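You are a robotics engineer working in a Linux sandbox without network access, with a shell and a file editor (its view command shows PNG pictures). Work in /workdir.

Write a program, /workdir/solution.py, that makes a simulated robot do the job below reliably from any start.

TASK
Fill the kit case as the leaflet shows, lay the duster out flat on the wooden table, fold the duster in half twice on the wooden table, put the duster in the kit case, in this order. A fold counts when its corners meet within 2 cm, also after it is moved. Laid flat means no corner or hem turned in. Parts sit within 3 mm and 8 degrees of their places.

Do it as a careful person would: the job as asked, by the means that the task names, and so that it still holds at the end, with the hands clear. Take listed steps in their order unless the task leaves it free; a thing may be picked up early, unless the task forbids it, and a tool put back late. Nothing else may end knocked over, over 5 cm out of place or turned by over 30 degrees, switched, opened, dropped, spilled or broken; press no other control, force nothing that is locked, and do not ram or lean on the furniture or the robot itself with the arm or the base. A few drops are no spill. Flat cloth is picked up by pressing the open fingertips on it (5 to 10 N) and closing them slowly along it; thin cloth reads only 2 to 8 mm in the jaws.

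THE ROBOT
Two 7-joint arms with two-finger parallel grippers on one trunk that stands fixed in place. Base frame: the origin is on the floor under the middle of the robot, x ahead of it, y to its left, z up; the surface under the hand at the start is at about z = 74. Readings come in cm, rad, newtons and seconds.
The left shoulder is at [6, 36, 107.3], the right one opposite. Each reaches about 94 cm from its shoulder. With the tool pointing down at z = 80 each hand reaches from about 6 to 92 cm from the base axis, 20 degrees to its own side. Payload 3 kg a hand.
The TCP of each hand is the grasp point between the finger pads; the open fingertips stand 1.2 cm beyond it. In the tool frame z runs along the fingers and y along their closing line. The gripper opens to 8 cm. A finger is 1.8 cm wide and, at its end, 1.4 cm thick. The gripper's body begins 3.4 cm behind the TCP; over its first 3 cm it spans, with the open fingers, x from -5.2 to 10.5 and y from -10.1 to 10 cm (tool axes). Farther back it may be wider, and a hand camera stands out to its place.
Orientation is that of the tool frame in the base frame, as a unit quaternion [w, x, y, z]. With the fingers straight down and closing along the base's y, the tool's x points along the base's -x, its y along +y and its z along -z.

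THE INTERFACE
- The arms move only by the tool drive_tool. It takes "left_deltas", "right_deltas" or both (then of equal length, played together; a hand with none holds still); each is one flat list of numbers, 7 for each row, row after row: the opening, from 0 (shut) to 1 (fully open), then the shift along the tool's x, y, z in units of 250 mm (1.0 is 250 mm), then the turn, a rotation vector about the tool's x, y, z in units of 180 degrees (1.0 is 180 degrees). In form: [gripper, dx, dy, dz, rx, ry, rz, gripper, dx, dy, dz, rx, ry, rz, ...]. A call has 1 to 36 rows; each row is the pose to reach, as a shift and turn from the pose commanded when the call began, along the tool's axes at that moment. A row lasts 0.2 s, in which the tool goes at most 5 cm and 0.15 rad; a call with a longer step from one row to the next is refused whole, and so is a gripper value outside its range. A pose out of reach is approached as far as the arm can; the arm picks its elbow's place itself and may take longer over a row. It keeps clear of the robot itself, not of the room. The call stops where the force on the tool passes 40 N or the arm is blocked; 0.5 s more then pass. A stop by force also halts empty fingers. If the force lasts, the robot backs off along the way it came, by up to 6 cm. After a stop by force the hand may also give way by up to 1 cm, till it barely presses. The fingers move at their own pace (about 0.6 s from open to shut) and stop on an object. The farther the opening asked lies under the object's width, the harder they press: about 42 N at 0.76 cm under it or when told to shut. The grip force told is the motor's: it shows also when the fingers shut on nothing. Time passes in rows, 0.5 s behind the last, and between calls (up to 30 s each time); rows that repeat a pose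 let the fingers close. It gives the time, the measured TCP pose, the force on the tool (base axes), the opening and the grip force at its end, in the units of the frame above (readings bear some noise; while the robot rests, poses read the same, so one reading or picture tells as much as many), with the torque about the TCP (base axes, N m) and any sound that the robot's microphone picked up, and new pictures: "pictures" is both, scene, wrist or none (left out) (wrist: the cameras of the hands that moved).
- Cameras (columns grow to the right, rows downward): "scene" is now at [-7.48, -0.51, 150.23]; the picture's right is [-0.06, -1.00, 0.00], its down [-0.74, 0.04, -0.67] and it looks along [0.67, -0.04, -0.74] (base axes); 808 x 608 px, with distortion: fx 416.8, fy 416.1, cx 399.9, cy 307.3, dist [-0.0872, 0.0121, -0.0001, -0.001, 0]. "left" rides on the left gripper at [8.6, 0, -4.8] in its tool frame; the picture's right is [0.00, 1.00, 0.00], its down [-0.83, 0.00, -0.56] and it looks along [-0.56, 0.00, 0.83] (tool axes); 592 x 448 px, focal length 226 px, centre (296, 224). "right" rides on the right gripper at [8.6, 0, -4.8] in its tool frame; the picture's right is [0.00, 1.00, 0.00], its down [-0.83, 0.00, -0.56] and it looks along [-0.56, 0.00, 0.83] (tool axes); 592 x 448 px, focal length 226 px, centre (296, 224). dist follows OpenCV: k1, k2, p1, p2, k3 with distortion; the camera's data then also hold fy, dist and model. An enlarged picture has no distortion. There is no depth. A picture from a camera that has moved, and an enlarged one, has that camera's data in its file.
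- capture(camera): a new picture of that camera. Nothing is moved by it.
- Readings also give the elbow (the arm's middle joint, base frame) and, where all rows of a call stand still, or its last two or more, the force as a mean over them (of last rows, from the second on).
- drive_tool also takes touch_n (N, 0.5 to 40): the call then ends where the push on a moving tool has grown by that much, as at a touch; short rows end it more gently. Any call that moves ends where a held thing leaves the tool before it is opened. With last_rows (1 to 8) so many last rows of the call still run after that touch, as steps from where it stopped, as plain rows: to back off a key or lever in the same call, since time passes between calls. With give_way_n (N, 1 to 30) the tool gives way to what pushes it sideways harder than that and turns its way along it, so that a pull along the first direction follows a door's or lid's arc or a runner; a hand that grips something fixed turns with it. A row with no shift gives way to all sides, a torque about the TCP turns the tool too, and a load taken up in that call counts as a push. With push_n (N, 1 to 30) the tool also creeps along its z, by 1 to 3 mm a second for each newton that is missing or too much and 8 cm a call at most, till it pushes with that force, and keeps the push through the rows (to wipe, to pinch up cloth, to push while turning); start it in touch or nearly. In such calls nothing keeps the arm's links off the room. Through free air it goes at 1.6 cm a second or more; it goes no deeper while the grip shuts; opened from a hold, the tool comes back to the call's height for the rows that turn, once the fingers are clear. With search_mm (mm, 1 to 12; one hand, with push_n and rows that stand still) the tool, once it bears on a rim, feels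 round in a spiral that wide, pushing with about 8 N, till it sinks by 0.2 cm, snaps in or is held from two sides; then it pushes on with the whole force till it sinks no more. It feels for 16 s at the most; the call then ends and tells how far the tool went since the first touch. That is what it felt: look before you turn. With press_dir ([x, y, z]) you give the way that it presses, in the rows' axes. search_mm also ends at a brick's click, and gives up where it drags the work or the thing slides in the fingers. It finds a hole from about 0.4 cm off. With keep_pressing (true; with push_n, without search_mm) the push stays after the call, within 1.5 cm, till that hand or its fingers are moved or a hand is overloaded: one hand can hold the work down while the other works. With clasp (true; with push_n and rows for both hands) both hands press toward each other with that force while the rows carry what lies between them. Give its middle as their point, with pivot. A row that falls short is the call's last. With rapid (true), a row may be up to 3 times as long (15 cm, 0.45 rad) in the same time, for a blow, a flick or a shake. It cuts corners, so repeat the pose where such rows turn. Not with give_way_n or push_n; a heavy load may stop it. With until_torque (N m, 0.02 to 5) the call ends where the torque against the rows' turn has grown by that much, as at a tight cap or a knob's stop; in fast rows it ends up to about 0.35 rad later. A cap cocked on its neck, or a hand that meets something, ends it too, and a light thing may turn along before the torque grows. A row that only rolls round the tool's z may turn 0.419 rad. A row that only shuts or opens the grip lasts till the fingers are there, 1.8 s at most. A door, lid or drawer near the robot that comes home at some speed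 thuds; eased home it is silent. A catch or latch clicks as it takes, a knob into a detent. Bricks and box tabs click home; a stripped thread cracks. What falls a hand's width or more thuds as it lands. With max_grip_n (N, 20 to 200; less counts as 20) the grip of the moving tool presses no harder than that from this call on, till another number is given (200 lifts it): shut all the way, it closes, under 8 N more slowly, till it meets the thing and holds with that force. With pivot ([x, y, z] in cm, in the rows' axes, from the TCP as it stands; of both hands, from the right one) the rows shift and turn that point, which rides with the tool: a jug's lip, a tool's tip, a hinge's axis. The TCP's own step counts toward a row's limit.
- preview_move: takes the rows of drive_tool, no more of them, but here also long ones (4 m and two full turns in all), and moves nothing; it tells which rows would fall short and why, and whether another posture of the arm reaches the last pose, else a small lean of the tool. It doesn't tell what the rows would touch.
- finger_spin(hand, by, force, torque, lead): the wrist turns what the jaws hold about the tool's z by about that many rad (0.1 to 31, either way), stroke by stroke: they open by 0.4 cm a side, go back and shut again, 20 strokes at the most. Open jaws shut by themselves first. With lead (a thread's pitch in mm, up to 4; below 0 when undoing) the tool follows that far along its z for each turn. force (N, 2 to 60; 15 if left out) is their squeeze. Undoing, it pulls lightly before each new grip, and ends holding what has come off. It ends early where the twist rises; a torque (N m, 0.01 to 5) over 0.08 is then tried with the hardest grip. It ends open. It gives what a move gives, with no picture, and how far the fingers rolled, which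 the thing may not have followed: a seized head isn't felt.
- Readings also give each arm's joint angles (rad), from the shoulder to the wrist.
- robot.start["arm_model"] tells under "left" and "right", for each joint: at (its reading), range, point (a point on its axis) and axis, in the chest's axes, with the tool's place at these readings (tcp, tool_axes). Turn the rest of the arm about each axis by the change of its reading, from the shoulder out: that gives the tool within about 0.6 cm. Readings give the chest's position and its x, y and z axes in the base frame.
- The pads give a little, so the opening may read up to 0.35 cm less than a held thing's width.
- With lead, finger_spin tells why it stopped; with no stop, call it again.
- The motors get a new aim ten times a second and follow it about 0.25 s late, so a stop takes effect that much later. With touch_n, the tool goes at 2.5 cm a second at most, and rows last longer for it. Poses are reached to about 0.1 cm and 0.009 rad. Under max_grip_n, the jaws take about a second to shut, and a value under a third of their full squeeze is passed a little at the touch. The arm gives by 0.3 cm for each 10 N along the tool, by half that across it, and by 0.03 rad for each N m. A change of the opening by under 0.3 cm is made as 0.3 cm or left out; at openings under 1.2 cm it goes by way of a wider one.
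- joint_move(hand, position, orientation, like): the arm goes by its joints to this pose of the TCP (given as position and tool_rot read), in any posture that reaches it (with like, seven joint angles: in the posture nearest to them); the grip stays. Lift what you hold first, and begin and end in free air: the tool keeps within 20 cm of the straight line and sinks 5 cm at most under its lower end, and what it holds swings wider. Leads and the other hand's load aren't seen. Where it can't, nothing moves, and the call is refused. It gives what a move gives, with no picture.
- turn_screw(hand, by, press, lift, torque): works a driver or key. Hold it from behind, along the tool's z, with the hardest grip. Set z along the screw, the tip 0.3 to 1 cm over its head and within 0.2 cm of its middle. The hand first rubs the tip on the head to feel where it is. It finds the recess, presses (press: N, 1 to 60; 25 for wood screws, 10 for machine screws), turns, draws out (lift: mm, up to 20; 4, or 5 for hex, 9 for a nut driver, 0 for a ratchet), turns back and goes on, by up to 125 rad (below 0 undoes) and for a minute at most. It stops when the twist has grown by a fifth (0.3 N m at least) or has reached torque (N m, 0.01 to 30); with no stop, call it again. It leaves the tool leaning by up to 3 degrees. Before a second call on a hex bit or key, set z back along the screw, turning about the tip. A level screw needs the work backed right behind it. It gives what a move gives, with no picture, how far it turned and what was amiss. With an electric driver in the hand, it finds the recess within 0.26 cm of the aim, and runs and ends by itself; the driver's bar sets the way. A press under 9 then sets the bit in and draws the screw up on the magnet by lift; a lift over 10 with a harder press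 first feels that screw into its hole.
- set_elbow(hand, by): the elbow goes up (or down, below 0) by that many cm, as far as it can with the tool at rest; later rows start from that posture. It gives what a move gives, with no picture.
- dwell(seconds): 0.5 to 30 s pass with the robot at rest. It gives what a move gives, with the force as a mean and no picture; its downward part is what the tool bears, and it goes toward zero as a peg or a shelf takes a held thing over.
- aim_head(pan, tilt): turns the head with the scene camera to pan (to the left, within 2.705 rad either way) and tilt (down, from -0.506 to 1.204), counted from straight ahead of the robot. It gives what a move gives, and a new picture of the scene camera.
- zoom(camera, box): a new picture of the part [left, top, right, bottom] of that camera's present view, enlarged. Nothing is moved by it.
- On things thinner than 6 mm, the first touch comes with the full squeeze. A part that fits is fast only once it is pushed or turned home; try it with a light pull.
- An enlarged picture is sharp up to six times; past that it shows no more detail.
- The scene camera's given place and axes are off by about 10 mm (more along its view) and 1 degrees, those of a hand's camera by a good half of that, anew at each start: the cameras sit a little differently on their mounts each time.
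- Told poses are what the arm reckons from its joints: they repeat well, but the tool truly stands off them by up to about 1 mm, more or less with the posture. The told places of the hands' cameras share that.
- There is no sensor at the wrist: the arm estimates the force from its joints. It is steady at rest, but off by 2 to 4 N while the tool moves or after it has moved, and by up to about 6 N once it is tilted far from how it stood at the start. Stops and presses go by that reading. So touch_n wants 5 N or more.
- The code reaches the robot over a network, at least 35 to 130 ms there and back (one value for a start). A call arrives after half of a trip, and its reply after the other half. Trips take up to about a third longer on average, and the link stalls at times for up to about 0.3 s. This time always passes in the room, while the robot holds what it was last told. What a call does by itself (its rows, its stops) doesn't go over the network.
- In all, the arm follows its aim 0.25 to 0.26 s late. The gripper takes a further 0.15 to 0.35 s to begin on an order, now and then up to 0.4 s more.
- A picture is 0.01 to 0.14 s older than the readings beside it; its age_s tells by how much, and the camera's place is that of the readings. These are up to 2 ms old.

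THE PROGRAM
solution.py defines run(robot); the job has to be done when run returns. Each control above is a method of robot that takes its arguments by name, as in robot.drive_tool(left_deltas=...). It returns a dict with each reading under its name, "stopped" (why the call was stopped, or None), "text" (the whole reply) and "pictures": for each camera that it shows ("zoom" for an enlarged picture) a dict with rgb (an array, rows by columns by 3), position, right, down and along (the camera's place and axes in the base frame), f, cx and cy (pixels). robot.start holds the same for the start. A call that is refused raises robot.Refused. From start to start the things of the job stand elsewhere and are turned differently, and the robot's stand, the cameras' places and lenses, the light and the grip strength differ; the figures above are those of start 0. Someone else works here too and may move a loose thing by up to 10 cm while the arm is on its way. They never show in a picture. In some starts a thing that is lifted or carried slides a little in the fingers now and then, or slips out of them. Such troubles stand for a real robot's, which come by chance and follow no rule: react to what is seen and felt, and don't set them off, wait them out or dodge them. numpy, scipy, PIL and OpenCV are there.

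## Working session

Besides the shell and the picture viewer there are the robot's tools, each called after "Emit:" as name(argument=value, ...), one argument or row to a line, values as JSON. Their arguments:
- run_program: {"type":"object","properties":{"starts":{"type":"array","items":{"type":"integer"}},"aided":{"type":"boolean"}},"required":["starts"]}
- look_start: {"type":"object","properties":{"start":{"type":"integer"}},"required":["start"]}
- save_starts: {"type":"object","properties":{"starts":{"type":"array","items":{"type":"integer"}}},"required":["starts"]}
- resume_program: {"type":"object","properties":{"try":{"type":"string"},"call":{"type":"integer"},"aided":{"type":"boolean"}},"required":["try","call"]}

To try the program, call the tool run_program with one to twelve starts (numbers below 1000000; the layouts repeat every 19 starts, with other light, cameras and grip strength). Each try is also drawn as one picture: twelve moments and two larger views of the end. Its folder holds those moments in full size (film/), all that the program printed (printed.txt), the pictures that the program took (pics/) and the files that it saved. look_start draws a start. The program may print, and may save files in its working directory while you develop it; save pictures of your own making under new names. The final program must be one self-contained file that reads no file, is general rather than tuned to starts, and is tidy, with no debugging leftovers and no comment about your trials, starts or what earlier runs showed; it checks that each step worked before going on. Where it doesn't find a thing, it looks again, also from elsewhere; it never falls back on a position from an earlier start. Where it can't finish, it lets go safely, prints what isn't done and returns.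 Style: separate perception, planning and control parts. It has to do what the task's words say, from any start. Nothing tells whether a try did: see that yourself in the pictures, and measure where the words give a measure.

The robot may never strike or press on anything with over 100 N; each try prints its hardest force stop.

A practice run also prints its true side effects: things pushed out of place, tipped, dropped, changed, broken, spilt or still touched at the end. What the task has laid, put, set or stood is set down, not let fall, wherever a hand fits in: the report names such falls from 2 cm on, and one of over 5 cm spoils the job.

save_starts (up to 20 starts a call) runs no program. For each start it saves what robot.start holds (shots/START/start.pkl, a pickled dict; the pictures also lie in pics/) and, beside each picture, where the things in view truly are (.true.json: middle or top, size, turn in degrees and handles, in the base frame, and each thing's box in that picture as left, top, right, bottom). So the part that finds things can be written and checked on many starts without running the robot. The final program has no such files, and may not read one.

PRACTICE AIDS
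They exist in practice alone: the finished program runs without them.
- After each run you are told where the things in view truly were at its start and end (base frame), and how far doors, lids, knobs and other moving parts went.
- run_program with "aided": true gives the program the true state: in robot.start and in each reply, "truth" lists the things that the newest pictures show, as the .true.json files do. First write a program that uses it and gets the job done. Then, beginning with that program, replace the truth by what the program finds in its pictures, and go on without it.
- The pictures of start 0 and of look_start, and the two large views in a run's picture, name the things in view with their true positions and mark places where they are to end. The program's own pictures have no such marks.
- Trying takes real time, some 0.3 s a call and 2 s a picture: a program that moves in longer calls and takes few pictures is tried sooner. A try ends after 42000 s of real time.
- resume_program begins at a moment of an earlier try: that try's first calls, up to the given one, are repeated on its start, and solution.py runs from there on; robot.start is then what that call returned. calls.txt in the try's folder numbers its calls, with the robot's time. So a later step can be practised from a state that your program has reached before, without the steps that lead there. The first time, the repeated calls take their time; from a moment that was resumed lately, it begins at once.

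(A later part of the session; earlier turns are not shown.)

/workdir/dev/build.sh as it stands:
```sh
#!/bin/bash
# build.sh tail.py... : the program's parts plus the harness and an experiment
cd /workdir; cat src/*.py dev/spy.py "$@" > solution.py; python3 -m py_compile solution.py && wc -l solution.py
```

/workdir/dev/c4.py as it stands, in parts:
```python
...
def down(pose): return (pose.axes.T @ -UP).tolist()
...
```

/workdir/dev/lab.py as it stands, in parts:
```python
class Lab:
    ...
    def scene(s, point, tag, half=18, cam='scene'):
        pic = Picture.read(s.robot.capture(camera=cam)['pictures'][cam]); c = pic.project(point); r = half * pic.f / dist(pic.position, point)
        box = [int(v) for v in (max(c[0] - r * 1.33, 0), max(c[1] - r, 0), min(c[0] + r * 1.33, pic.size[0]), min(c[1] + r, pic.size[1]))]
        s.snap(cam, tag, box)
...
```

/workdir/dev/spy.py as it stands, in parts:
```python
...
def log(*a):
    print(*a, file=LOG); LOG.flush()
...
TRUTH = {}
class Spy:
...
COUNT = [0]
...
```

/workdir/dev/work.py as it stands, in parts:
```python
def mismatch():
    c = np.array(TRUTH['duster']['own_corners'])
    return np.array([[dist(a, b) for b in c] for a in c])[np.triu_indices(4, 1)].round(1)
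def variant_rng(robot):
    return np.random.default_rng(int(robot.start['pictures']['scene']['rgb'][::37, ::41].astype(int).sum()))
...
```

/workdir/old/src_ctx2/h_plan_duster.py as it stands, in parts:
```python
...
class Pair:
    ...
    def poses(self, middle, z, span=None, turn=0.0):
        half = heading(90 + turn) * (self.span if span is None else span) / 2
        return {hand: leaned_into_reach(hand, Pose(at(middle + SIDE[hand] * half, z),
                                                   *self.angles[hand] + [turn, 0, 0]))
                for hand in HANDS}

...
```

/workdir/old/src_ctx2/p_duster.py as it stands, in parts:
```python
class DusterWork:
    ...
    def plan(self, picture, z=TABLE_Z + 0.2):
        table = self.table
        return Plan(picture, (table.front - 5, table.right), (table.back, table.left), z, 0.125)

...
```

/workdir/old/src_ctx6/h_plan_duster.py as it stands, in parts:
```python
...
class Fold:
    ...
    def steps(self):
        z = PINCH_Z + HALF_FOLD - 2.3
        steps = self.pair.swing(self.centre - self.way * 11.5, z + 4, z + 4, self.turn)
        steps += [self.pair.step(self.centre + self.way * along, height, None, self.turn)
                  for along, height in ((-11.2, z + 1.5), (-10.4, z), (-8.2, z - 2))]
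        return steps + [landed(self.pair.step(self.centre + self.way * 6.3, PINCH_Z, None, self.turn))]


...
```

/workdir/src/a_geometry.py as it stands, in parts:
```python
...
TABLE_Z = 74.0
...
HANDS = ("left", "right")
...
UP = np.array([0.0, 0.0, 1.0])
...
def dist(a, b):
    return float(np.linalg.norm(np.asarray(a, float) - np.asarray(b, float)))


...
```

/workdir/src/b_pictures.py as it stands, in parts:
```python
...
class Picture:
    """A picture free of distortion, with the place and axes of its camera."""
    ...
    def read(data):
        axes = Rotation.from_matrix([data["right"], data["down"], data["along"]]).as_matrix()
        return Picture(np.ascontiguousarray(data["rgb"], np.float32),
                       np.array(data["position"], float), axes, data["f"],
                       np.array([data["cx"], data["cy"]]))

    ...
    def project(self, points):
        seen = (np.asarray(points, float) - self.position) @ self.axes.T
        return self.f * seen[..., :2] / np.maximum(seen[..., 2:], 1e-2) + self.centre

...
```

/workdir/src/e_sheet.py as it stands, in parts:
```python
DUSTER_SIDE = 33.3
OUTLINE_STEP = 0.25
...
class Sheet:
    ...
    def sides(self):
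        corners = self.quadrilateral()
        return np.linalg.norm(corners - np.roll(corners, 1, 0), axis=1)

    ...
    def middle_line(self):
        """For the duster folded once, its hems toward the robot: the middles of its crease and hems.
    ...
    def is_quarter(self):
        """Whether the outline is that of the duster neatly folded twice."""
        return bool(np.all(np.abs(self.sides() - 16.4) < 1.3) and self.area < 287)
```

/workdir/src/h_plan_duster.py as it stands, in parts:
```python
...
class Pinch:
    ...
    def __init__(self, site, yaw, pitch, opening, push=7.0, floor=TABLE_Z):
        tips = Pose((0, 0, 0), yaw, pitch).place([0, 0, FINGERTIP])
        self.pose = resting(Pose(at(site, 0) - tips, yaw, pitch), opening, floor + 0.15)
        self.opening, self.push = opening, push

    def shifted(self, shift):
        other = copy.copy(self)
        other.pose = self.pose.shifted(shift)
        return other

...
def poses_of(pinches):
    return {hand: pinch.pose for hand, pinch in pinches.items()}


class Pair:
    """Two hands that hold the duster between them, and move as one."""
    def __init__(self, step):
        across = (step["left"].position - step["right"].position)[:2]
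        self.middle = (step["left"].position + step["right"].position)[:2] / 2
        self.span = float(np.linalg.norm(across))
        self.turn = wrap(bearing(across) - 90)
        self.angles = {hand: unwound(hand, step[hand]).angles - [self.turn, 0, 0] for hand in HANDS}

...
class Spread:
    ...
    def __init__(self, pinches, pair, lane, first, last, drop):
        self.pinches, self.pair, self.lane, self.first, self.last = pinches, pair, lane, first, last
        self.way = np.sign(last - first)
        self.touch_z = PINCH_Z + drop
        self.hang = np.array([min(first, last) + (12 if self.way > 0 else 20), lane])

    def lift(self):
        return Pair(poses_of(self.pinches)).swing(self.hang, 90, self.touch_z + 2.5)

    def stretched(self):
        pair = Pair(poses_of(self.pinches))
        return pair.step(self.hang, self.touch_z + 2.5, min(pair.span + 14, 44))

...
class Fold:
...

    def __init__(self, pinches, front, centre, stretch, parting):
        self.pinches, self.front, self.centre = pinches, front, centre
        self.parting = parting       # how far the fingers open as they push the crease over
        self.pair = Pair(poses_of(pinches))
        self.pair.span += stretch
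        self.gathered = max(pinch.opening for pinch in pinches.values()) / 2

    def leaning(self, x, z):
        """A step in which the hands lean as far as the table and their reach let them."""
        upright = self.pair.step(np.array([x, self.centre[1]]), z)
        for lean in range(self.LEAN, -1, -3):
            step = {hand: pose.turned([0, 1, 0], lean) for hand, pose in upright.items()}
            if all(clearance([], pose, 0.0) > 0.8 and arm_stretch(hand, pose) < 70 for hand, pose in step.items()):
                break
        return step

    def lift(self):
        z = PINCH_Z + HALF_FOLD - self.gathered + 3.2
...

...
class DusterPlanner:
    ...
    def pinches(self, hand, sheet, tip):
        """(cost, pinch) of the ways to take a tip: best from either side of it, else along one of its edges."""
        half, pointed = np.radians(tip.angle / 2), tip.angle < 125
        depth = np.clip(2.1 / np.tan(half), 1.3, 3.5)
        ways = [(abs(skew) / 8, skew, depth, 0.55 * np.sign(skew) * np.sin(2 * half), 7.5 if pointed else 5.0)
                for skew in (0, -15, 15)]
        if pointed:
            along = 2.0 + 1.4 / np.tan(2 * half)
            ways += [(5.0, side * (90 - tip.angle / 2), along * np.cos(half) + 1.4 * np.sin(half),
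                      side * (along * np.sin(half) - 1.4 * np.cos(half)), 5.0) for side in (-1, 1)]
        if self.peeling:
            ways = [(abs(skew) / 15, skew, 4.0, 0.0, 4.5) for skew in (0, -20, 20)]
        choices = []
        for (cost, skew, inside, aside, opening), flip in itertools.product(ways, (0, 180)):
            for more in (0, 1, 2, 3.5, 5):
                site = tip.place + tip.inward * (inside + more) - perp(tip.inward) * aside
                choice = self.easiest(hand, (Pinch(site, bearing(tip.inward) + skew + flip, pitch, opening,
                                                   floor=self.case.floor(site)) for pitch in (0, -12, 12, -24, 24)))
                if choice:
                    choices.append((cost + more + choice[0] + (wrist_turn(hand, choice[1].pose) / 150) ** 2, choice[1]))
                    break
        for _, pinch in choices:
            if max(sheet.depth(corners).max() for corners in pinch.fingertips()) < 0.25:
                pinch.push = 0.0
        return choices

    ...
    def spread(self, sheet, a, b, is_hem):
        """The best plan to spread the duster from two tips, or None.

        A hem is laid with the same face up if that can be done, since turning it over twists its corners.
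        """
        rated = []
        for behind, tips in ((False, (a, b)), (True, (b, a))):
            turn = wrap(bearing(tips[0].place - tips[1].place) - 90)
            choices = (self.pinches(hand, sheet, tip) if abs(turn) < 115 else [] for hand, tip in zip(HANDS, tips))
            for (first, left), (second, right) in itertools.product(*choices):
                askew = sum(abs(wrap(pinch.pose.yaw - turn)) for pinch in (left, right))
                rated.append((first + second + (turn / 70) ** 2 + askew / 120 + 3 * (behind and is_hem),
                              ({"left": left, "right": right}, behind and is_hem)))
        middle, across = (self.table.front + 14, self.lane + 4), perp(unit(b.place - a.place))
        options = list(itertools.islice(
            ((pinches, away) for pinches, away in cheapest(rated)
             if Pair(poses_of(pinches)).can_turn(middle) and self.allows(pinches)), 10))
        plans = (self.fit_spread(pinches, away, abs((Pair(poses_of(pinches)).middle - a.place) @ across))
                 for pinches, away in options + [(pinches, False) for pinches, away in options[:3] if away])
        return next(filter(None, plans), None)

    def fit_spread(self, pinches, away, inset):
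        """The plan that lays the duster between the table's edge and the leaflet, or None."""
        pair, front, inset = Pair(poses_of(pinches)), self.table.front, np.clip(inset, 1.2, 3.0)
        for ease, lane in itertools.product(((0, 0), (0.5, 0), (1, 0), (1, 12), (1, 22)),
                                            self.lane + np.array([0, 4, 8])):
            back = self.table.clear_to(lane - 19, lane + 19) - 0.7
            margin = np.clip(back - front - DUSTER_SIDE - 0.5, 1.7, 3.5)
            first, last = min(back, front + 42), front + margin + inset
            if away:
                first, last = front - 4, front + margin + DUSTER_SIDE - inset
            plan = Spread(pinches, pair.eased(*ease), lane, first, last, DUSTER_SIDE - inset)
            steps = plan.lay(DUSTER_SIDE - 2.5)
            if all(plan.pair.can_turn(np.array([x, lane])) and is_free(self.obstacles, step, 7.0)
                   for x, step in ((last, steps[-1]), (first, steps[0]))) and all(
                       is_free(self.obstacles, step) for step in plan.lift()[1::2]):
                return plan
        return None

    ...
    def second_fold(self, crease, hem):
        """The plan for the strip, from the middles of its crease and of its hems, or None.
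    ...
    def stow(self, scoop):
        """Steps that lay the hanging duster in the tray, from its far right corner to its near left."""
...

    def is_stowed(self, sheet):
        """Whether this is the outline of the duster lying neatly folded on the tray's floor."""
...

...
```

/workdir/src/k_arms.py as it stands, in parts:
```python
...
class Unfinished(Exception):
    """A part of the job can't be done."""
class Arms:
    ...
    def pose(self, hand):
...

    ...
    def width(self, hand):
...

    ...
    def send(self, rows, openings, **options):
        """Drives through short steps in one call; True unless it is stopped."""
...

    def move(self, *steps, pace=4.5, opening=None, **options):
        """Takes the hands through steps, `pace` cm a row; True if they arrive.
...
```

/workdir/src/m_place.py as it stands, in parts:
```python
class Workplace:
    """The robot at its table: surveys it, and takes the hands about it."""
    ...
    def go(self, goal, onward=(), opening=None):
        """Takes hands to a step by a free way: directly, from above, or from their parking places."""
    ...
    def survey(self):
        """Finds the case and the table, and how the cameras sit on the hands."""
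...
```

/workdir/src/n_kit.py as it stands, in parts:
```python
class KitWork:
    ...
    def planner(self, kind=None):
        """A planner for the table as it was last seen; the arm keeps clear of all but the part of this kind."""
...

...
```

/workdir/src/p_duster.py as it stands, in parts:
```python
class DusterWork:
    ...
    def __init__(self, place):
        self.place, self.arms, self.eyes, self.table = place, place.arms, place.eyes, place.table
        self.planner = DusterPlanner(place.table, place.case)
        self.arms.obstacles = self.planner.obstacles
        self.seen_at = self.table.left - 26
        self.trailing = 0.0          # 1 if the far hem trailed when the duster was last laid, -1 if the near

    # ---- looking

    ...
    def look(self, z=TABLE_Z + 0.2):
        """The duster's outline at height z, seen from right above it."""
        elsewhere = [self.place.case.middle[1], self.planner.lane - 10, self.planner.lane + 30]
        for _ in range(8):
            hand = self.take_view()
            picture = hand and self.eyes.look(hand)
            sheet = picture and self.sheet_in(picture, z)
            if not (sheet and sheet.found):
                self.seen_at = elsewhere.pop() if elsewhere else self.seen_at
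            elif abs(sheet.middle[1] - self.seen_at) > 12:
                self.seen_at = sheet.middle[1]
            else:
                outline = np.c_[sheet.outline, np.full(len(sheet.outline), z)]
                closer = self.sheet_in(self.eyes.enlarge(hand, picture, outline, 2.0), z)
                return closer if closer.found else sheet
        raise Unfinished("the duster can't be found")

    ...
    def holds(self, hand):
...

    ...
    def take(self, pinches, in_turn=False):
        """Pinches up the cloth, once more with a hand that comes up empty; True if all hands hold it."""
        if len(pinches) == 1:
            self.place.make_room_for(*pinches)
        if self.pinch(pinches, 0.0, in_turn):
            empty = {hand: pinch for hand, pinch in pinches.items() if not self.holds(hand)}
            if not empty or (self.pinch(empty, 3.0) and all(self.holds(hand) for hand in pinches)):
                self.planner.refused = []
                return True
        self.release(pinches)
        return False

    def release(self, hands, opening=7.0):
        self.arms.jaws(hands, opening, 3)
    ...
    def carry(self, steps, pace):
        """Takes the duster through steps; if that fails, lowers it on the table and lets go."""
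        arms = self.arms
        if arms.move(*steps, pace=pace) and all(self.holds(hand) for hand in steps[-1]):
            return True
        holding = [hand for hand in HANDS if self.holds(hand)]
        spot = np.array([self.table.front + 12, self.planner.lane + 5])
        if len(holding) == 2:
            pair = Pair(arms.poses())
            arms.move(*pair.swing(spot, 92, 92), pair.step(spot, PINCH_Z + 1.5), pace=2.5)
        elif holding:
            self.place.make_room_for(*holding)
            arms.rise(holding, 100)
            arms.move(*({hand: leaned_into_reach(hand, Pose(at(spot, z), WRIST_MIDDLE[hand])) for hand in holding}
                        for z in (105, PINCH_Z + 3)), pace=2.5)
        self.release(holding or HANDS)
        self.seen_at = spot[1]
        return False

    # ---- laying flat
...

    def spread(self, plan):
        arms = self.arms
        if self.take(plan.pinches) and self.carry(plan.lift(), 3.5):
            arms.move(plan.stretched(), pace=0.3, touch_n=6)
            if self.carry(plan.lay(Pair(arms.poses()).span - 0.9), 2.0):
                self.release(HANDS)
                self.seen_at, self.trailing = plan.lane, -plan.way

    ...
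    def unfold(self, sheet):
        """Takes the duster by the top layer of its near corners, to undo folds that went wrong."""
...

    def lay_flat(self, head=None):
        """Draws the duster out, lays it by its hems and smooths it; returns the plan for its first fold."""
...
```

View /workdir/v/a.png

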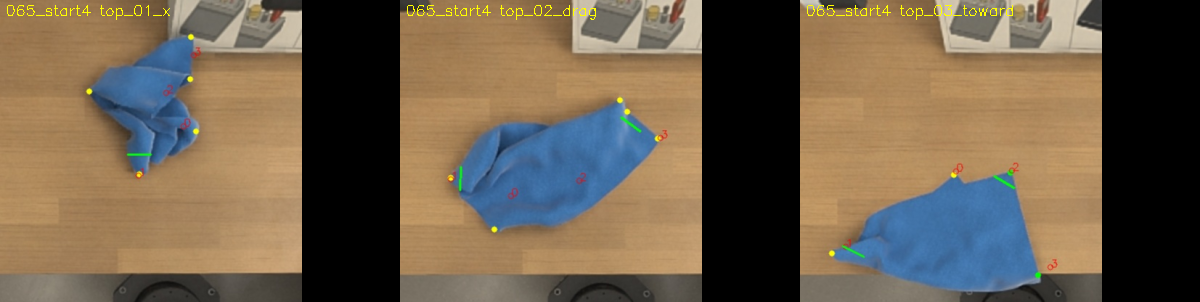

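```bash
cd /workdir
python3 - <<'E'
import re
def sub(f,a,b,n=1):
    s=open(f).read(); assert s.count(a)>=1,(f,a); open(f,'w').write(s.replace(a,b) if n==0 else s.replace(a,b,n))
P='src/p_duster.py'; H='src/h_plan_duster.py'
sub(P,'''        self.release(pinches)
        return False

    def release''','''        if self.overhangs:
            self.set_down()
        else:
            self.release(pinches)
        return False

    def release''')
sub(P,'''        """Takes the duster through steps; if that fails, lowers it on the table and lets go."""
        arms = self.arms
        if arms.move(*steps, pace=pace) and all(self.holds(hand) for hand in steps[-1]):
            return True
        holding = [hand for hand in HANDS if self.holds(hand)]
''','''        """Takes the duster through steps; if that fails, sets it down."""
        if self.arms.move(*steps, pace=pace) and all(self.holds(hand) for hand in steps[-1]):
            return True
        self.set_down()
        return False

    def set_down(self):
        """Lowers the duster on a free spot well inside the table's edge, and lets go."""
        arms, holding = self.arms, [hand for hand in HANDS if self.holds(hand)]
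''')
sub(P,'''        self.seen_at = spot[1]
        return False
''','''        self.seen_at = spot[1]
''')
sub(P,"spot = np.array([self.table.front + 12, self.planner.lane + 5])","spot = np.array([self.table.front + 18, self.planner.lane + 5])")
sub(P,'''-1 if the near
''','''-1 if the near
        self.overhangs = False       # whether so much of it hangs over the table's edge that it may slide off
''')
sub(P,'''                return closer if closer.found else sheet
''','''                self.overhangs = np.sum(sheet.outline[:, 0] < self.table.front + 0.3) * OUTLINE_STEP > 12
                return closer if closer.found else sheet
''')
sub(P,'''    def spread(self, plan):
        arms = self.arms
        if self.take(plan.pinches) and self.carry(plan.lift(), 3.5):
            arms.move(plan.stretched(), pace=0.3, touch_n=6)
''','''    def shake(self, swing=5.0):
        """Shakes the hanging duster out."""
        now = self.arms.poses()
        rows = [{hand: pose.shifted([swing * way, 0, 0]) for hand, pose in now.items()}
                for way in (1, -1, 1, -1, 1, -1, 0, 0, 0, 0, 0, 0)]
        self.arms.send(rows, [self.arms.opening] * len(rows), rapid=True)

    def spread(self, plan):
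        arms = self.arms
        if self.take(plan.pinches) and self.carry(plan.lift(), 3.5):
            arms.move(plan.stretched(), pace=0.3, touch_n=6)
            self.shake()
''')
sub(H,"self.hang = np.array([min(first, last) + (12 if self.way > 0 else 20), lane])","self.hang = np.array([min(first, last) + (16 if self.way > 0 else 12), lane])")
sub(H,'''        if self.peeling:
''','''        if self.peeling or (sheet.area < 620 and abs(tip.angle - 90) < 18 and min(tip.runs) > 24):
''')
sub(H,'''        plans = (self.fit_spread(pinches, away, abs((Pair(poses_of(pinches)).middle - a.place) @ across))
''','''        plans = (self.fit_spread(pinches, away, abs((Pair(poses_of(pinches)).middle - a.place) @ across), is_hem)
''')
sub(H,'''    def fit_spread(self, pinches, away, inset):''','''    def fit_spread(self, pinches, away, inset, is_hem):''')
sub(H,"margin = np.clip(back - front - DUSTER_SIDE - 0.5, 1.7, 3.5)","margin = np.clip(back - front - DUSTER_SIDE - 0.5, 1.7, 3.5) if is_hem else 9.0")
sub(H,'''    def __init__(self, pinches, front, centre, stretch, parting):
        self.pinches,''','''    def __init__(self, pinches, front, centre, stretch, parting):
        self.lean = self.LEAN
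        self.pinches,''')
sub(H,"range(self.LEAN, -1, -3)","range(self.lean, -1, -3)")
E
cat > dev/d3.py <<'E'
class Trial(Logged):
    limit = 800; shots = 0
    def look(s, z=TABLE_Z + 0.2):
        if s.arms.readings['time'] > s.limit and not s.tag.startswith(('fold', 'stow')): raise Unfinished('time')
        return super().look(z)
    def truth(s, tag):
        s.scene = s.arms.robot.capture(camera='scene'); log('  AT', tag, TRUTH['duster']['own_corners'], [s.arms.width(h) for h in HANDS])
    def snap(s, cam, box, tag):
        rgb = s.arms.robot.zoom(camera=cam, box=[int(v) for v in box])['pictures']['zoom']['rgb']; s.shots += 1
        cv2.imwrite(f'z_{COUNT[0]:02d}_{s.shots:03d}_{tag}.jpg', cv2.resize(np.ascontiguousarray(rgb[..., ::-1]), (320, 240), interpolation=cv2.INTER_AREA))
    def side(s, tag, below, half):
        s.truth(tag); pic = Picture.read(s.scene['pictures']['scene']); p = np.mean([s.arms.pose(h).position for h in HANDS], 0) - UP * below
        c = pic.project(p); r = half * pic.f / dist(pic.position, p); c = np.clip(c, [r * 1.34, r], pic.size - [r * 1.34, r])
        s.snap('scene', (c[0] - r * 1.33, c[1] - r, c[0] + r * 1.33, c[1] + r), tag)
    def shake(s):
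        swing = float(s.rng.choice((3.0, 6.0))); s.side('hang', 17, 19); super().shake(swing); s.side(f'shaken{swing:.0f}', 17, 19)
    def fold(s, plan, in_turn=False):
        if in_turn and plan: plan.lean = int(s.rng.choice((0, 45))); log('LEAN', plan.lean)
        return super().fold(plan, in_turn)
    def carry(s, steps, pace):
        if s.tag == 'fold2' and pace > 2:
            s.truth('pinched')
            for h in HANDS: s.snap(h, (196, 215, 396, 365), 'pin' + h[0])
            ok = super().carry(steps[:-2], pace); s.side('f2hang', 7, 13); ok = ok and super().carry(steps[-2:], pace); s.truth('rolled'); return ok
        ok = super().carry(steps, pace)
        if s.tag == 'fold2':
            s.truth('laid')
            for h in HANDS: s.snap(h, (166, 170, 426, 365), 'laid' + h[0])
        return ok
def run(robot):
    robot = Spy(robot)
    try:
        place = Workplace(robot); place.survey(); log('SURVEY', robot.time); t = Trial(place); t.rng = variant_rng(robot); head = None
        while True:
            sheet = t.fold(t.lay_flat(head)); line = sheet and sheet.middle_line()
            if line:
                sheet = t.fold(t.planner.second_fold(*line), in_turn=True) or t.look()
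                if sheet.is_quarter():
                    sheet = t.stow(sheet); log('STOWED', t.planner.is_stowed(sheet), sheet.sides().round(1), round(sheet.area), mismatch())
            t.tag = 'unfold'
            if robot.time > t.limit - 150: break
            head = t.unfold(sheet) if sheet and sheet.area < 650 else None
        print('done')
    except Unfinished as e: print('unfinished', e)
    except Exception: log(traceback.format_exc()); print('crashed')
E
dev/build.sh dev/work.py dev/d3.py; grep -n "fit_spread\|\.carry(" src/*.py dev/t_*.py | cut -c1-140; cat dev/t_spread.py | head -30
```

```text
2533 solution.py
src/h_plan_duster.py:284:        plans = (self.fit_spread(pinches, away, abs((Pair(poses_of(pinches)).middle - a.place) @ across), is_hem)
src/h_plan_duster.py:288:    def fit_spread(self, pinches, away, inset, is_hem):
src/p_duster.py:157:        if not (self.take({hand: pinches[0]}) and self.carry([{hand: up}], 3.5) and self.carry(steps[:1], 3.5)
src/p_duster.py:158:                and self.carry(steps[1:], 2.5)):
src/p_duster.py:174:        if self.take(plan.pinches) and self.carry(plan.lift(), 3.5):
src/p_duster.py:177:            if self.carry(plan.lay(Pair(arms.poses()).span - 0.9), 2.0):
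src/p_duster.py:248:        if not (plan and self.take(plan.pinches, in_turn) and self.carry(plan.lift(), 2.2)
src/p_duster.py:249:                and self.carry(plan.lay(), 1.6)):
src/p_duster.py:294:            if self.carry(plan.lift() + [over], 2.0) and self.carry(lay, 1.4):
dev/t_why.py:15:        print('   ', away, round(turn), [len(c) for c in ch], 'allowed', len(ok), 'turnable', sum(Pair(poses_of(p)).can_turn
exec(open('dev/t_replay.py').read().split("if __name__")[0])
n=0
for f in sorted(glob.glob(f'runs/{sys.argv[1]}_*/look*.pkl')):
    D,T,pic,s=load(f)
    if not s.found or s.area<450 or D['tag'].startswith('fold'): continue
    P=DusterPlanner(T,Case(*D['case'])); H=sorted(hems(s),key=lambda h:h[0])[:2]; out=[]
    for c,a,b in H:
        p=P.spread(s,a,b,True)
        if p:
            e=p.lay(31)[-1]; out.append(f"{'aw' if p.way>0 else 'to'} lane {p.lane-P.lane:.0f} "+' '.join(f"{e[h].angles.round().astype(int)}b{wrist_bend(h,e[h]):.0f}" for h in HANDS))
        else: out.append('NONE')
    print(f[9:-4].replace('start','').replace('look',''),round(s.area),' | '.join(out))
```

Emit:
run_program(
  starts=[1,2,3,4,5,6,8,11,12,13,15,17],
  aided=true,
)

```text
start 1: the program ran to its end; ended at 808 s after 497 calls; force stops 0; side effects: none; picture: runs/066_start1/film.png
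truly, at the start (base frame, cm): contact fluid bottle middle [61.5, -61.2, 78.3], turned -57.0 degrees; swab tube middle [52.5, -67.8, 78.3], turned -130.0 degrees; polish tin middle [45.0, -66.7, 76.8], turned 165.0 degrees; dust brush middle [52.0, -62.2, 77.8], turned -112.0 degrees; cleaning cartridge middle [63.4, -66.7, 77.3], turned -12.0 degrees; duster middle [62.5, 19.4, 76.2], its own corners [[62.4, 13.8, 74.1], [51.6, 16.0, 74.1], [65.2, 17.0, 79.5], [71.6, 14.5, 74.1]], 21% lying open; wooden table top [70.0, -16.5, 74.0], turned 90.0 degrees; kit case top [50.7, -44.0, 74.4], turned 90.0 degrees
truly, at the end (base frame, cm): contact fluid bottle middle [61.5, -61.2, 78.3], turned -57.0 degrees; swab tube middle [52.5, -67.8, 78.3], turned -130.0 degrees; polish tin middle [45.0, -66.7, 76.8], turned 165.0 degrees; dust brush middle [52.0, -62.2, 77.8], turned -112.0 degrees; cleaning cartridge middle [63.4, -66.7, 77.3], turned -12.0 degrees; duster middle [55.0, 0.1, 74.2], its own corners [[38.6, -16.0, 75.0], [38.5, 15.5, 74.1], [67.9, 17.3, 74.1], [68.0, -16.2, 74.1]], 90% lying open; wooden table top [70.0, -16.5, 74.0], turned 90.0 degrees; kit case top [50.7, -44.0, 74.4], turned 90.0 degrees; kit case middle [55.0, -44.0, 76.0], turned -90.0 degrees; grey supply plug middle [56.0, 50.9, 74.6], turned -180.0 degrees; grey supply plug middle [66.0, 48.9, 74.6], turned -180.0 degrees
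unfinished time

start 2: the program ran to its end; ended at 726 s after 373 calls; force stops 2, the hardest at 47 N; side effects: none; picture: runs/066_start2/film.png
truly, at the start (base frame, cm): contact fluid bottle middle [45.0, -57.0, 78.3], turned -132.0 degrees; swab tube middle [70.4, -60.9, 78.3], turned -67.0 degrees; polish tin middle [76.8, -51.9, 76.8], turned -117.0 degrees; dust brush middle [58.1, -61.4, 77.8], turned -55.0 degrees; cleaning cartridge middle [45.8, -64.0, 77.3], turned -150.0 degrees; duster middle [53.9, 13.9, 76.3], its own corners [[52.9, 7.3, 74.1], [42.3, 11.8, 74.1], [56.3, 11.0, 80.0], [65.8, 10.7, 74.1]], 21% lying open; wooden table top [65.0, -11.5, 74.0], turned 90.0 degrees; kit case top [45.7, -39.0, 74.4], turned 90.0 degrees; leaflet middle [78.6, -15.1, 87.3], turned -84.0 degrees; kit case middle [50.0, -39.0, 76.0], turned -90.0 degrees
truly, at the end (base frame, cm): contact fluid bottle middle [45.0, -57.0, 78.3], turned -132.0 degrees; swab tube middle [70.4, -60.9, 78.3], turned -67.0 degrees; polish tin middle [76.8, -51.9, 76.8], turned -117.0 degrees; dust brush middle [58.1, -61.4, 77.8], turned -55.0 degrees; cleaning cartridge middle [45.8, -64.0, 77.3], turned -150.0 degrees; duster middle [44.3, 3.2, 74.5], its own corners [[38.8, 7.9, 74.3], [39.3, 8.6, 74.3], [37.8, 13.8, 74.1], [37.7, 8.0, 75.3]], 29% lying open; wooden table top [65.0, -11.5, 74.0], turned 90.0 degrees; kit case top [45.7, -39.0, 74.4], turned 90.0 degrees; kit case middle [50.0, -39.0, 76.0], turned -90.0 degrees
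done

start 3: the program ran to its end; ended at 813 s after 433 calls; force stops 0; side effects: none; picture: runs/066_start3/film.png
truly, at the start (base frame, cm): contact fluid bottle middle [63.5, -51.5, 78.3], turned -150.0 degrees; swab tube middle [58.4, -43.5, 78.3], turned -45.0 degrees; polish tin middle [91.9, -31.8, 76.8], turned -74.0 degrees; dust brush middle [57.1, -49.9, 77.8], turned -62.0 degrees; cleaning cartridge middle [48.5, -53.0, 77.3], turned 149.0 degrees; duster middle [61.0, 26.1, 76.1], its own corners [[58.7, 19.7, 74.1], [49.6, 27.2, 74.1], [65.3, 23.2, 79.4], [67.6, 18.2, 74.1]], 22% lying open; wooden table top [75.0, -1.5, 74.0], turned 90.0 degrees; kit case top [55.7, -29.0, 74.4], turned 90.0 degrees; kit case middle [60.0, -29.0, 76.0], turned -90.0 degrees
truly, at the end (base frame, cm): contact fluid bottle middle [63.5, -51.5, 78.3], turned -150.0 degrees; swab tube middle [58.4, -43.5, 78.3], turned -45.0 degrees; polish tin middle [91.9, -31.8, 76.8], turned -74.0 degrees; dust brush middle [57.1, -49.9, 77.8], turned -62.0 degrees; cleaning cartridge middle [48.5, -53.0, 77.3], turned 149.0 degrees; duster middle [59.3, 5.6, 74.3], its own corners [[75.6, 22.3, 74.3], [68.7, -4.3, 74.1], [43.2, -10.0, 74.3], [43.1, 21.3, 74.1]], 90% lying open; wooden table top [75.0, -1.5, 74.0], turned 90.0 degrees; kit case top [55.7, -29.0, 74.4], turned 90.0 degrees; kit case middle [60.0, -29.0, 76.0], turned -90.0 degrees
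unfinished time

start 4: the program ran to its end; ended at 852 s after 456 calls; force stops 2, the hardest at 72 N; side effects: none; picture: runs/066_start4/film.png
truly, at the start (base frame, cm): contact fluid bottle middle [46.1, -61.3, 78.3], turned -86.0 degrees; swab tube middle [65.8, -58.1, 78.3], turned 113.0 degrees; polish tin middle [38.8, -61.4, 76.8], turned 128.0 degrees; dust brush middle [46.2, -54.9, 77.8], turned -90.0 degrees; cleaning cartridge middle [74.5, -60.2, 77.3], turned 81.0 degrees; duster middle [58.6, 15.0, 75.9], its own corners [[55.3, 8.7, 74.1], [46.8, 16.4, 74.7], [61.1, 11.7, 78.4], [67.6, 7.0, 74.5]], 22% lying open; wooden table top [65.0, -11.5, 74.0], turned 90.0 degrees; kit case top [45.7, -39.0, 74.4], turned 90.0 degrees; leaflet middle [77.6, -9.7, 87.3], turned -90.0 degrees; kit case middle [50.0, -39.0, 76.0], turned -90.0 degrees
truly, at the end (base frame, cm): contact fluid bottle middle [46.1, -61.3, 78.3], turned -86.0 degrees; swab tube middle [65.8, -58.1, 78.3], turned 113.0 degrees; polish tin middle [38.8, -61.4, 76.8], turned 128.0 degrees; dust brush middle [46.2, -54.9, 77.8], turned -90.0 degrees; cleaning cartridge middle [74.5, -60.2, 77.3], turned 81.0 degrees; duster middle [54.3, 1.9, 74.7], its own corners [[34.8, -9.6, 74.2], [67.3, -13.0, 74.1], [64.4, 13.3, 74.1], [42.7, 7.1, 74.2]], 67% lying open; wooden table top [65.0, -11.5, 74.0], turned 90.0 degrees; kit case top [45.7, -39.0, 74.4], turned 90.0 degrees; leaflet middle [77.6, -9.7, 87.3], turned -90.0 degrees; kit case middle [50.0, -39.0, 76.0], turned -90.0 degrees; grey supply plug middle [61.0, 53.9, 74.6], turned -180.0 degrees
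unfinished time

start 5: the program ran to its end; ended at 833 s after 456 calls; force stops 0; side effects: none; picture: runs/066_start5/film.png
truly, at the start (base frame, cm): contact fluid bottle middle [42.9, -75.0, 78.3], turned 29.0 degrees; swab tube middle [37.5, -67.2, 78.3], turned -101.0 degrees; polish tin middle [79.7, -67.6, 76.8], turned -94.0 degrees; dust brush middle [48.9, -69.4, 77.8], turned -101.0 degrees; cleaning cartridge middle [69.4, -71.5, 77.3], turned -70.0 degrees; duster middle [59.5, 15.6, 76.4], its own corners [[56.2, 10.4, 74.1], [48.2, 18.0, 74.1], [62.5, 12.9, 80.1], [63.0, 8.5, 74.1]], 20% lying open; wooden table top [65.0, -21.5, 74.0], turned 90.0 degrees; kit case top [45.7, -49.0, 74.4], turned 90.0 degrees
truly, at the end (base frame, cm): polish tin middle [79.7, -67.6, 76.8], turned -94.0 degrees; cleaning cartridge middle [69.4, -71.5, 77.3], turned -70.0 degrees; duster middle [61.2, 0.9, 74.9], its own corners [[66.9, 22.1, 75.1], [43.7, 3.5, 75.2], [62.9, -17.7, 74.4], [66.7, -8.1, 74.1]], 60% lying open; wooden table top [65.0, -21.5, 74.0], turned 90.0 degrees; kit case top [45.7, -49.0, 74.4], turned 90.0 degrees; grey supply plug middle [61.0, 43.9, 74.6], turned -180.0 degrees; leaflet middle [82.2, -36.5, 87.3], turned -73.0 degrees; grey supply plug middle [51.0, 45.9, 74.6], turned -180.0 degrees; power unit middle [85.5, 50.0, 77.3], turned -90.0 degrees; white phono plug middle [56.0, 55.0, 74.6], turned -180.0 degrees; yellow phono plug middle [66.0, 58.0, 74.6], turned -180.0 degrees; kit case middle [50.0, -49.0, 76.0], turned -90.0 degrees; red phono plug middle [46.0, 59.0, 74.6], turned -180.0 degrees
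unfinished time

start 6: the program ran to its end; ended at 814 s after 428 calls; force stops 0; side effects: none; picture: runs/066_start6/film.png
truly, at the start (base frame, cm): contact fluid bottle middle [81.4, -53.9, 78.3], turned -150.0 degrees; swab tube middle [53.0, -52.8, 78.3], turned 63.0 degrees; polish tin middle [65.0, -51.5, 76.8], turned -90.0 degrees; dust brush middle [59.9, -44.9, 77.8], turned -106.0 degrees; cleaning cartridge middle [81.2, -42.0, 77.3], turned 61.0 degrees; duster middle [69.0, 32.7, 76.3], its own corners [[65.5, 28.8, 74.4], [56.9, 30.0, 74.6], [72.0, 30.8, 79.5], [80.8, 29.2, 74.1]], 22% lying open; wooden table top [75.0, -1.5, 74.0], turned 90.0 degrees; kit case top [55.7, -29.0, 74.4], turned 90.0 degrees; kit case middle [60.0, -29.0, 76.0], turned -90.0 degrees; leaflet middle [92.5, -11.2, 87.3], turned -92.0 degrees
truly, at the end (base frame, cm): contact fluid bottle middle [81.4, -53.9, 78.3], turned -150.0 degrees; swab tube middle [53.0, -52.8, 78.3], turned 63.0 degrees; polish tin middle [65.0, -51.5, 76.8], turned -90.0 degrees; dust brush middle [59.9, -44.9, 77.8], turned -106.0 degrees; cleaning cartridge middle [81.2, -42.0, 77.3], turned 61.0 degrees; duster middle [61.6, 8.7, 74.5], its own corners [[49.8, -2.3, 76.1], [46.5, 22.0, 74.1], [76.0, 24.4, 75.6], [78.3, -3.1, 74.1]], 77% lying open; wooden table top [75.0, -1.5, 74.0], turned 90.0 degrees; kit case top [55.7, -29.0, 74.4], turned 90.0 degrees; leaflet middle [92.5, -11.2, 87.3], turned -92.0 degrees; kit case middle [60.0, -29.0, 76.0], turned -90.0 degrees; grey supply plug middle [71.0, 63.9, 74.6], turned -180.0 degrees
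unfinished time

start 8: the program ran to its end; ended at 804 s after 434 calls; force stops 0; side effects: none; picture: runs/066_start8/film.png
truly, at the start (base frame, cm): contact fluid bottle middle [61.4, -52.0, 78.3], turned 59.0 degrees; swab tube middle [69.1, -49.1, 78.3], turned -98.0 degrees; polish tin middle [75.4, -35.1, 76.8], turned -173.0 degrees; dust brush middle [47.6, -47.9, 77.8], turned -123.0 degrees; cleaning cartridge middle [37.8, -46.7, 77.3], turned -95.0 degrees; duster middle [61.7, 25.6, 76.2], its own corners [[57.2, 21.5, 74.1], [50.8, 31.9, 74.1], [62.4, 22.9, 78.6], [67.3, 16.1, 74.1]], 23% lying open; wooden table top [65.0, -1.5, 74.0], turned 90.0 degrees; kit case top [45.7, -29.0, 74.4], turned 90.0 degrees; kit case middle [50.0, -29.0, 76.0], turned -90.0 degrees; leaflet middle [82.7, -3.2, 87.3], turned -85.0 degrees
truly, at the end (base frame, cm): contact fluid bottle middle [61.4, -52.0, 78.3], turned 59.0 degrees; swab tube middle [69.1, -49.1, 78.3], turned -98.0 degrees; polish tin middle [75.4, -35.1, 76.8], turned -173.0 degrees; dust brush middle [47.6, -47.9, 77.8], turned -123.0 degrees; cleaning cartridge middle [37.8, -46.7, 77.3], turned -95.0 degrees; duster middle [43.6, 5.8, 74.6], its own corners [[38.9, 28.3, 75.0], [48.1, 1.6, 74.2], [49.8, -14.6, 74.6], [57.9, 11.5, 74.1]], 53% lying open; wooden table top [65.0, -1.5, 74.0], turned 90.0 degrees; kit case top [45.7, -29.0, 74.4], turned 90.0 degrees; kit case middle [50.0, -29.0, 76.0], turned -90.0 degrees; grey supply plug middle [51.0, 65.9, 74.6], turned -180.0 degrees; leaflet middle [82.7, -3.2, 87.3], turned -85.0 degrees; grey supply plug middle [61.0, 63.9, 74.6], turned -180.0 degrees
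unfinished time

start 11: the program ran to its end; ended at 530 s after 293 calls; force stops 0; side effects: duster on the floor; picture: runs/066_start11/film.png
truly, at the start (base frame, cm): contact fluid bottle middle [50.0, -56.3, 78.3], turned -64.0 degrees; swab tube middle [40.6, -53.7, 78.3], turned 161.0 degrees; polish tin middle [63.2, -63.5, 76.8], turned -124.0 degrees; dust brush middle [66.8, -57.5, 77.8], turned -114.0 degrees; cleaning cartridge middle [79.5, -50.5, 77.3], turned -37.0 degrees; duster middle [67.7, 25.0, 76.2], its own corners [[64.9, 20.2, 74.1], [55.4, 24.3, 74.1], [70.9, 22.7, 79.2], [75.3, 18.9, 74.1]], 23% lying open; wooden table top [70.0, -11.5, 74.0], turned 90.0 degrees; kit case top [50.7, -39.0, 74.4], turned 90.0 degrees; leaflet middle [88.3, -10.4, 87.3], turned -82.0 degrees
truly, at the end (base frame, cm): contact fluid bottle middle [50.0, -56.3, 78.3], turned -64.0 degrees; swab tube middle [40.6, -53.7, 78.3], turned 161.0 degrees; polish tin middle [63.2, -63.5, 76.8], turned -124.0 degrees; dust brush middle [66.8, -57.5, 77.8], turned -114.0 degrees; cleaning cartridge middle [79.5, -50.5, 77.3], turned -37.0 degrees; duster middle [36.7, 7.2, 1.6], its own corners [[35.2, 8.4, 1.0], [43.1, 20.6, 0.4], [32.5, 8.5, 0.1], [34.1, 8.8, 0.1]], 22% lying open; wooden table top [70.0, -11.5, 74.0], turned 90.0 degrees; kit case top [50.7, -39.0, 74.4], turned 90.0 degrees; kit case middle [55.0, -39.0, 76.0], turned -90.0 degrees
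unfinished the duster can't be found

start 12: the program ran to its end; ended at 683 s after 363 calls; force stops 1, the hardest at 40 N; side effects: none; picture: runs/066_start12/film.png
truly, at the start (base frame, cm): contact fluid bottle middle [55.8, -57.5, 78.3], turned -1.0 degrees; swab tube middle [45.2, -54.2, 78.3], turned 139.0 degrees; polish tin middle [76.1, -45.5, 76.8], turned -103.0 degrees; dust brush middle [50.9, -59.1, 77.8], turned -118.0 degrees; cleaning cartridge middle [63.1, -54.4, 77.3], turned 39.0 degrees; duster middle [54.5, 15.4, 76.2], its own corners [[50.3, 10.3, 74.1], [43.9, 20.7, 74.1], [56.3, 12.1, 78.9], [61.0, 3.2, 74.1]], 23% lying open; wooden table top [65.0, -11.5, 74.0], turned 90.0 degrees; kit case top [45.7, -39.0, 74.4], turned 90.0 degrees; kit case middle [50.0, -39.0, 76.0], turned -90.0 degrees; leaflet middle [79.1, -12.0, 87.3], turned -87.0 degrees
truly, at the end (base frame, cm): contact fluid bottle middle [55.8, -57.5, 78.3], turned -1.0 degrees; swab tube middle [45.2, -54.2, 78.3], turned 139.0 degrees; polish tin middle [76.1, -45.5, 76.8], turned -103.0 degrees; dust brush middle [50.9, -59.1, 77.8], turned -118.0 degrees; cleaning cartridge middle [63.1, -54.4, 77.3], turned 39.0 degrees; duster middle [49.4, 5.2, 74.3], its own corners [[45.5, 23.5, 74.1], [41.0, 21.2, 74.1], [40.1, -12.1, 74.1], [40.5, -9.4, 74.4]], 54% lying open; wooden table top [65.0, -11.5, 74.0], turned 90.0 degrees; kit case top [45.7, -39.0, 74.4], turned 90.0 degrees; kit case middle [50.0, -39.0, 76.0], turned -90.0 degrees
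done

start 13: the program ran to its end; ended at 868 s after 467 calls; force stops 1, the hardest at 40 N; side effects: none; picture: runs/066_start13/film.png
truly, at the start (base frame, cm): contact fluid bottle middle [56.4, -69.9, 78.3], turned -35.0 degrees; swab tube middle [41.7, -74.0, 78.3], turned 39.0 degrees; polish tin middle [66.4, -69.8, 76.8], turned 5.0 degrees; dust brush middle [45.2, -65.8, 77.8], turned -61.0 degrees; cleaning cartridge middle [70.7, -58.3, 77.3], turned -166.0 degrees; duster middle [56.8, 15.5, 76.3], its own corners [[53.4, 10.6, 74.1], [46.2, 12.2, 74.1], [60.5, 14.7, 79.9], [65.8, 11.9, 74.1]], 20% lying open; wooden table top [65.0, -21.5, 74.0], turned 90.0 degrees; kit case top [45.7, -49.0, 74.4], turned 90.0 degrees; kit case middle [50.0, -49.0, 76.0], turned -90.0 degrees; leaflet middle [82.1, -24.4, 87.3], turned -88.0 degrees
truly, at the end (base frame, cm): contact fluid bottle middle [56.4, -69.9, 78.3], turned -35.0 degrees; swab tube middle [41.7, -74.0, 78.3], turned 39.0 degrees; polish tin middle [66.4, -69.8, 76.8], turned 5.0 degrees; dust brush middle [45.2, -65.8, 77.8], turned -61.0 degrees; cleaning cartridge middle [70.7, -58.3, 77.3], turned -166.0 degrees; duster middle [45.5, -47.8, 74.9], its own corners [[38.4, -40.2, 75.8], [38.1, -39.4, 75.1], [38.2, -39.1, 74.9], [39.0, -40.4, 75.8]], 27% lying open; wooden table top [65.0, -21.5, 74.0], turned 90.0 degrees; kit case top [45.7, -49.0, 74.4], turned 90.0 degrees; grey supply plug middle [51.0, 45.9, 74.6], turned -180.0 degrees; kit case middle [50.0, -49.0, 76.0], turned -90.0 degrees; red phono plug middle [46.0, 59.0, 74.6], turned -180.0 degrees
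done

start 15: the program ran to its end; ended at 814 s after 413 calls; force stops 1, the hardest at 40 N; side effects: duster is still touched; picture: runs/066_start15/film.png
truly, at the start (base frame, cm): contact fluid bottle middle [69.9, -41.8, 78.3], turned 125.0 degrees; swab tube middle [64.2, -39.6, 78.3], turned 54.0 degrees; polish tin middle [51.5, -57.0, 76.8], turned -15.0 degrees; dust brush middle [43.1, -51.0, 77.8], turned -65.0 degrees; cleaning cartridge middle [33.4, -51.1, 77.3], turned -24.0 degrees; duster middle [54.4, 27.2, 76.1], its own corners [[51.0, 23.1, 74.1], [42.4, 29.6, 74.1], [59.0, 24.9, 78.6], [62.6, 19.3, 74.1]], 23% lying open; wooden table top [60.0, -6.5, 74.0], turned 90.0 degrees; kit case top [40.7, -34.0, 74.4], turned 90.0 degrees; leaflet middle [75.6, -5.7, 87.3], turned -80.0 degrees; kit case middle [45.0, -34.0, 76.0], turned -90.0 degrees
truly, at the end (base frame, cm): contact fluid bottle middle [69.9, -41.8, 78.3], turned 125.0 degrees; swab tube middle [64.2, -39.6, 78.3], turned 54.0 degrees; polish tin middle [51.5, -57.0, 76.8], turned -15.0 degrees; dust brush middle [43.1, -51.0, 77.8], turned -65.0 degrees; cleaning cartridge middle [33.4, -51.1, 77.3], turned -24.0 degrees; duster middle [48.9, 19.8, 76.2], its own corners [[50.1, -2.0, 74.1], [50.7, 24.0, 74.1], [47.3, 28.0, 74.1], [47.8, 12.2, 74.1]], 28% lying open; wooden table top [60.0, -6.5, 74.0], turned 90.0 degrees; kit case top [40.7, -34.0, 74.4], turned 90.0 degrees; grey supply plug middle [56.0, 58.9, 74.6], turned -180.0 degrees; grey supply plug middle [46.0, 60.9, 74.6], turned -180.0 degrees; white phono plug middle [51.0, 70.0, 74.6], turned -180.0 degrees; red phono plug middle [41.0, 74.0, 74.6], turned -180.0 degrees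; yellow phono plug middle [61.0, 73.0, 74.6], turned -180.0 degrees
unfinished time

start 17: the program ran to its end; ended at 810 s after 438 calls; force stops 1, the hardest at 40 N; side effects: none; picture: runs/066_start17/film.png
truly, at the start (base frame, cm): contact fluid bottle middle [73.6, -58.9, 78.3], turned -154.0 degrees; swab tube middle [33.0, -59.4, 78.3], turned 47.0 degrees; polish tin middle [33.5, -68.2, 76.8], turned 140.0 degrees; dust brush middle [49.1, -58.5, 77.8], turned -70.0 degrees; cleaning cartridge middle [65.1, -61.2, 77.3], turned -3.0 degrees; duster middle [48.2, 10.9, 76.3], its own corners [[45.2, 5.5, 74.1], [37.6, 14.9, 74.1], [50.2, 7.6, 79.2], [53.1, 1.0, 74.5]], 20% lying open; wooden table top [60.0, -16.5, 74.0], turned 90.0 degrees; kit case top [40.7, -44.0, 74.4], turned 90.0 degrees; kit case middle [45.0, -44.0, 76.0], turned -90.0 degrees; leaflet middle [78.8, -23.6, 87.3], turned -99.0 degrees
truly, at the end (base frame, cm): contact fluid bottle middle [73.6, -58.9, 78.3], turned -154.0 degrees; swab tube middle [33.0, -59.4, 78.3], turned 47.0 degrees; dust brush middle [49.1, -58.5, 77.8], turned -70.0 degrees; cleaning cartridge middle [65.1, -61.2, 77.3], turned -3.0 degrees; duster middle [45.9, -0.8, 74.3], its own corners [[62.2, 15.3, 74.4], [62.6, -15.6, 74.1], [30.7, -18.2, 75.1], [30.0, 15.1, 74.1]], 93% lying open; wooden table top [60.0, -16.5, 74.0], turned 90.0 degrees; kit case top [40.7, -44.0, 74.4], turned 90.0 degrees; leaflet middle [78.8, -23.6, 87.3], turned -99.0 degrees; kit case middle [45.0, -44.0, 76.0], turned -90.0 degrees; grey supply plug middle [56.0, 48.9, 74.6], turned -180.0 degrees; grey supply plug middle [46.0, 50.9, 74.6], turned -180.0 degrees; power unit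 middle [80.5, 55.0, 77.3], turned -90.0 degrees
unfinished time
```

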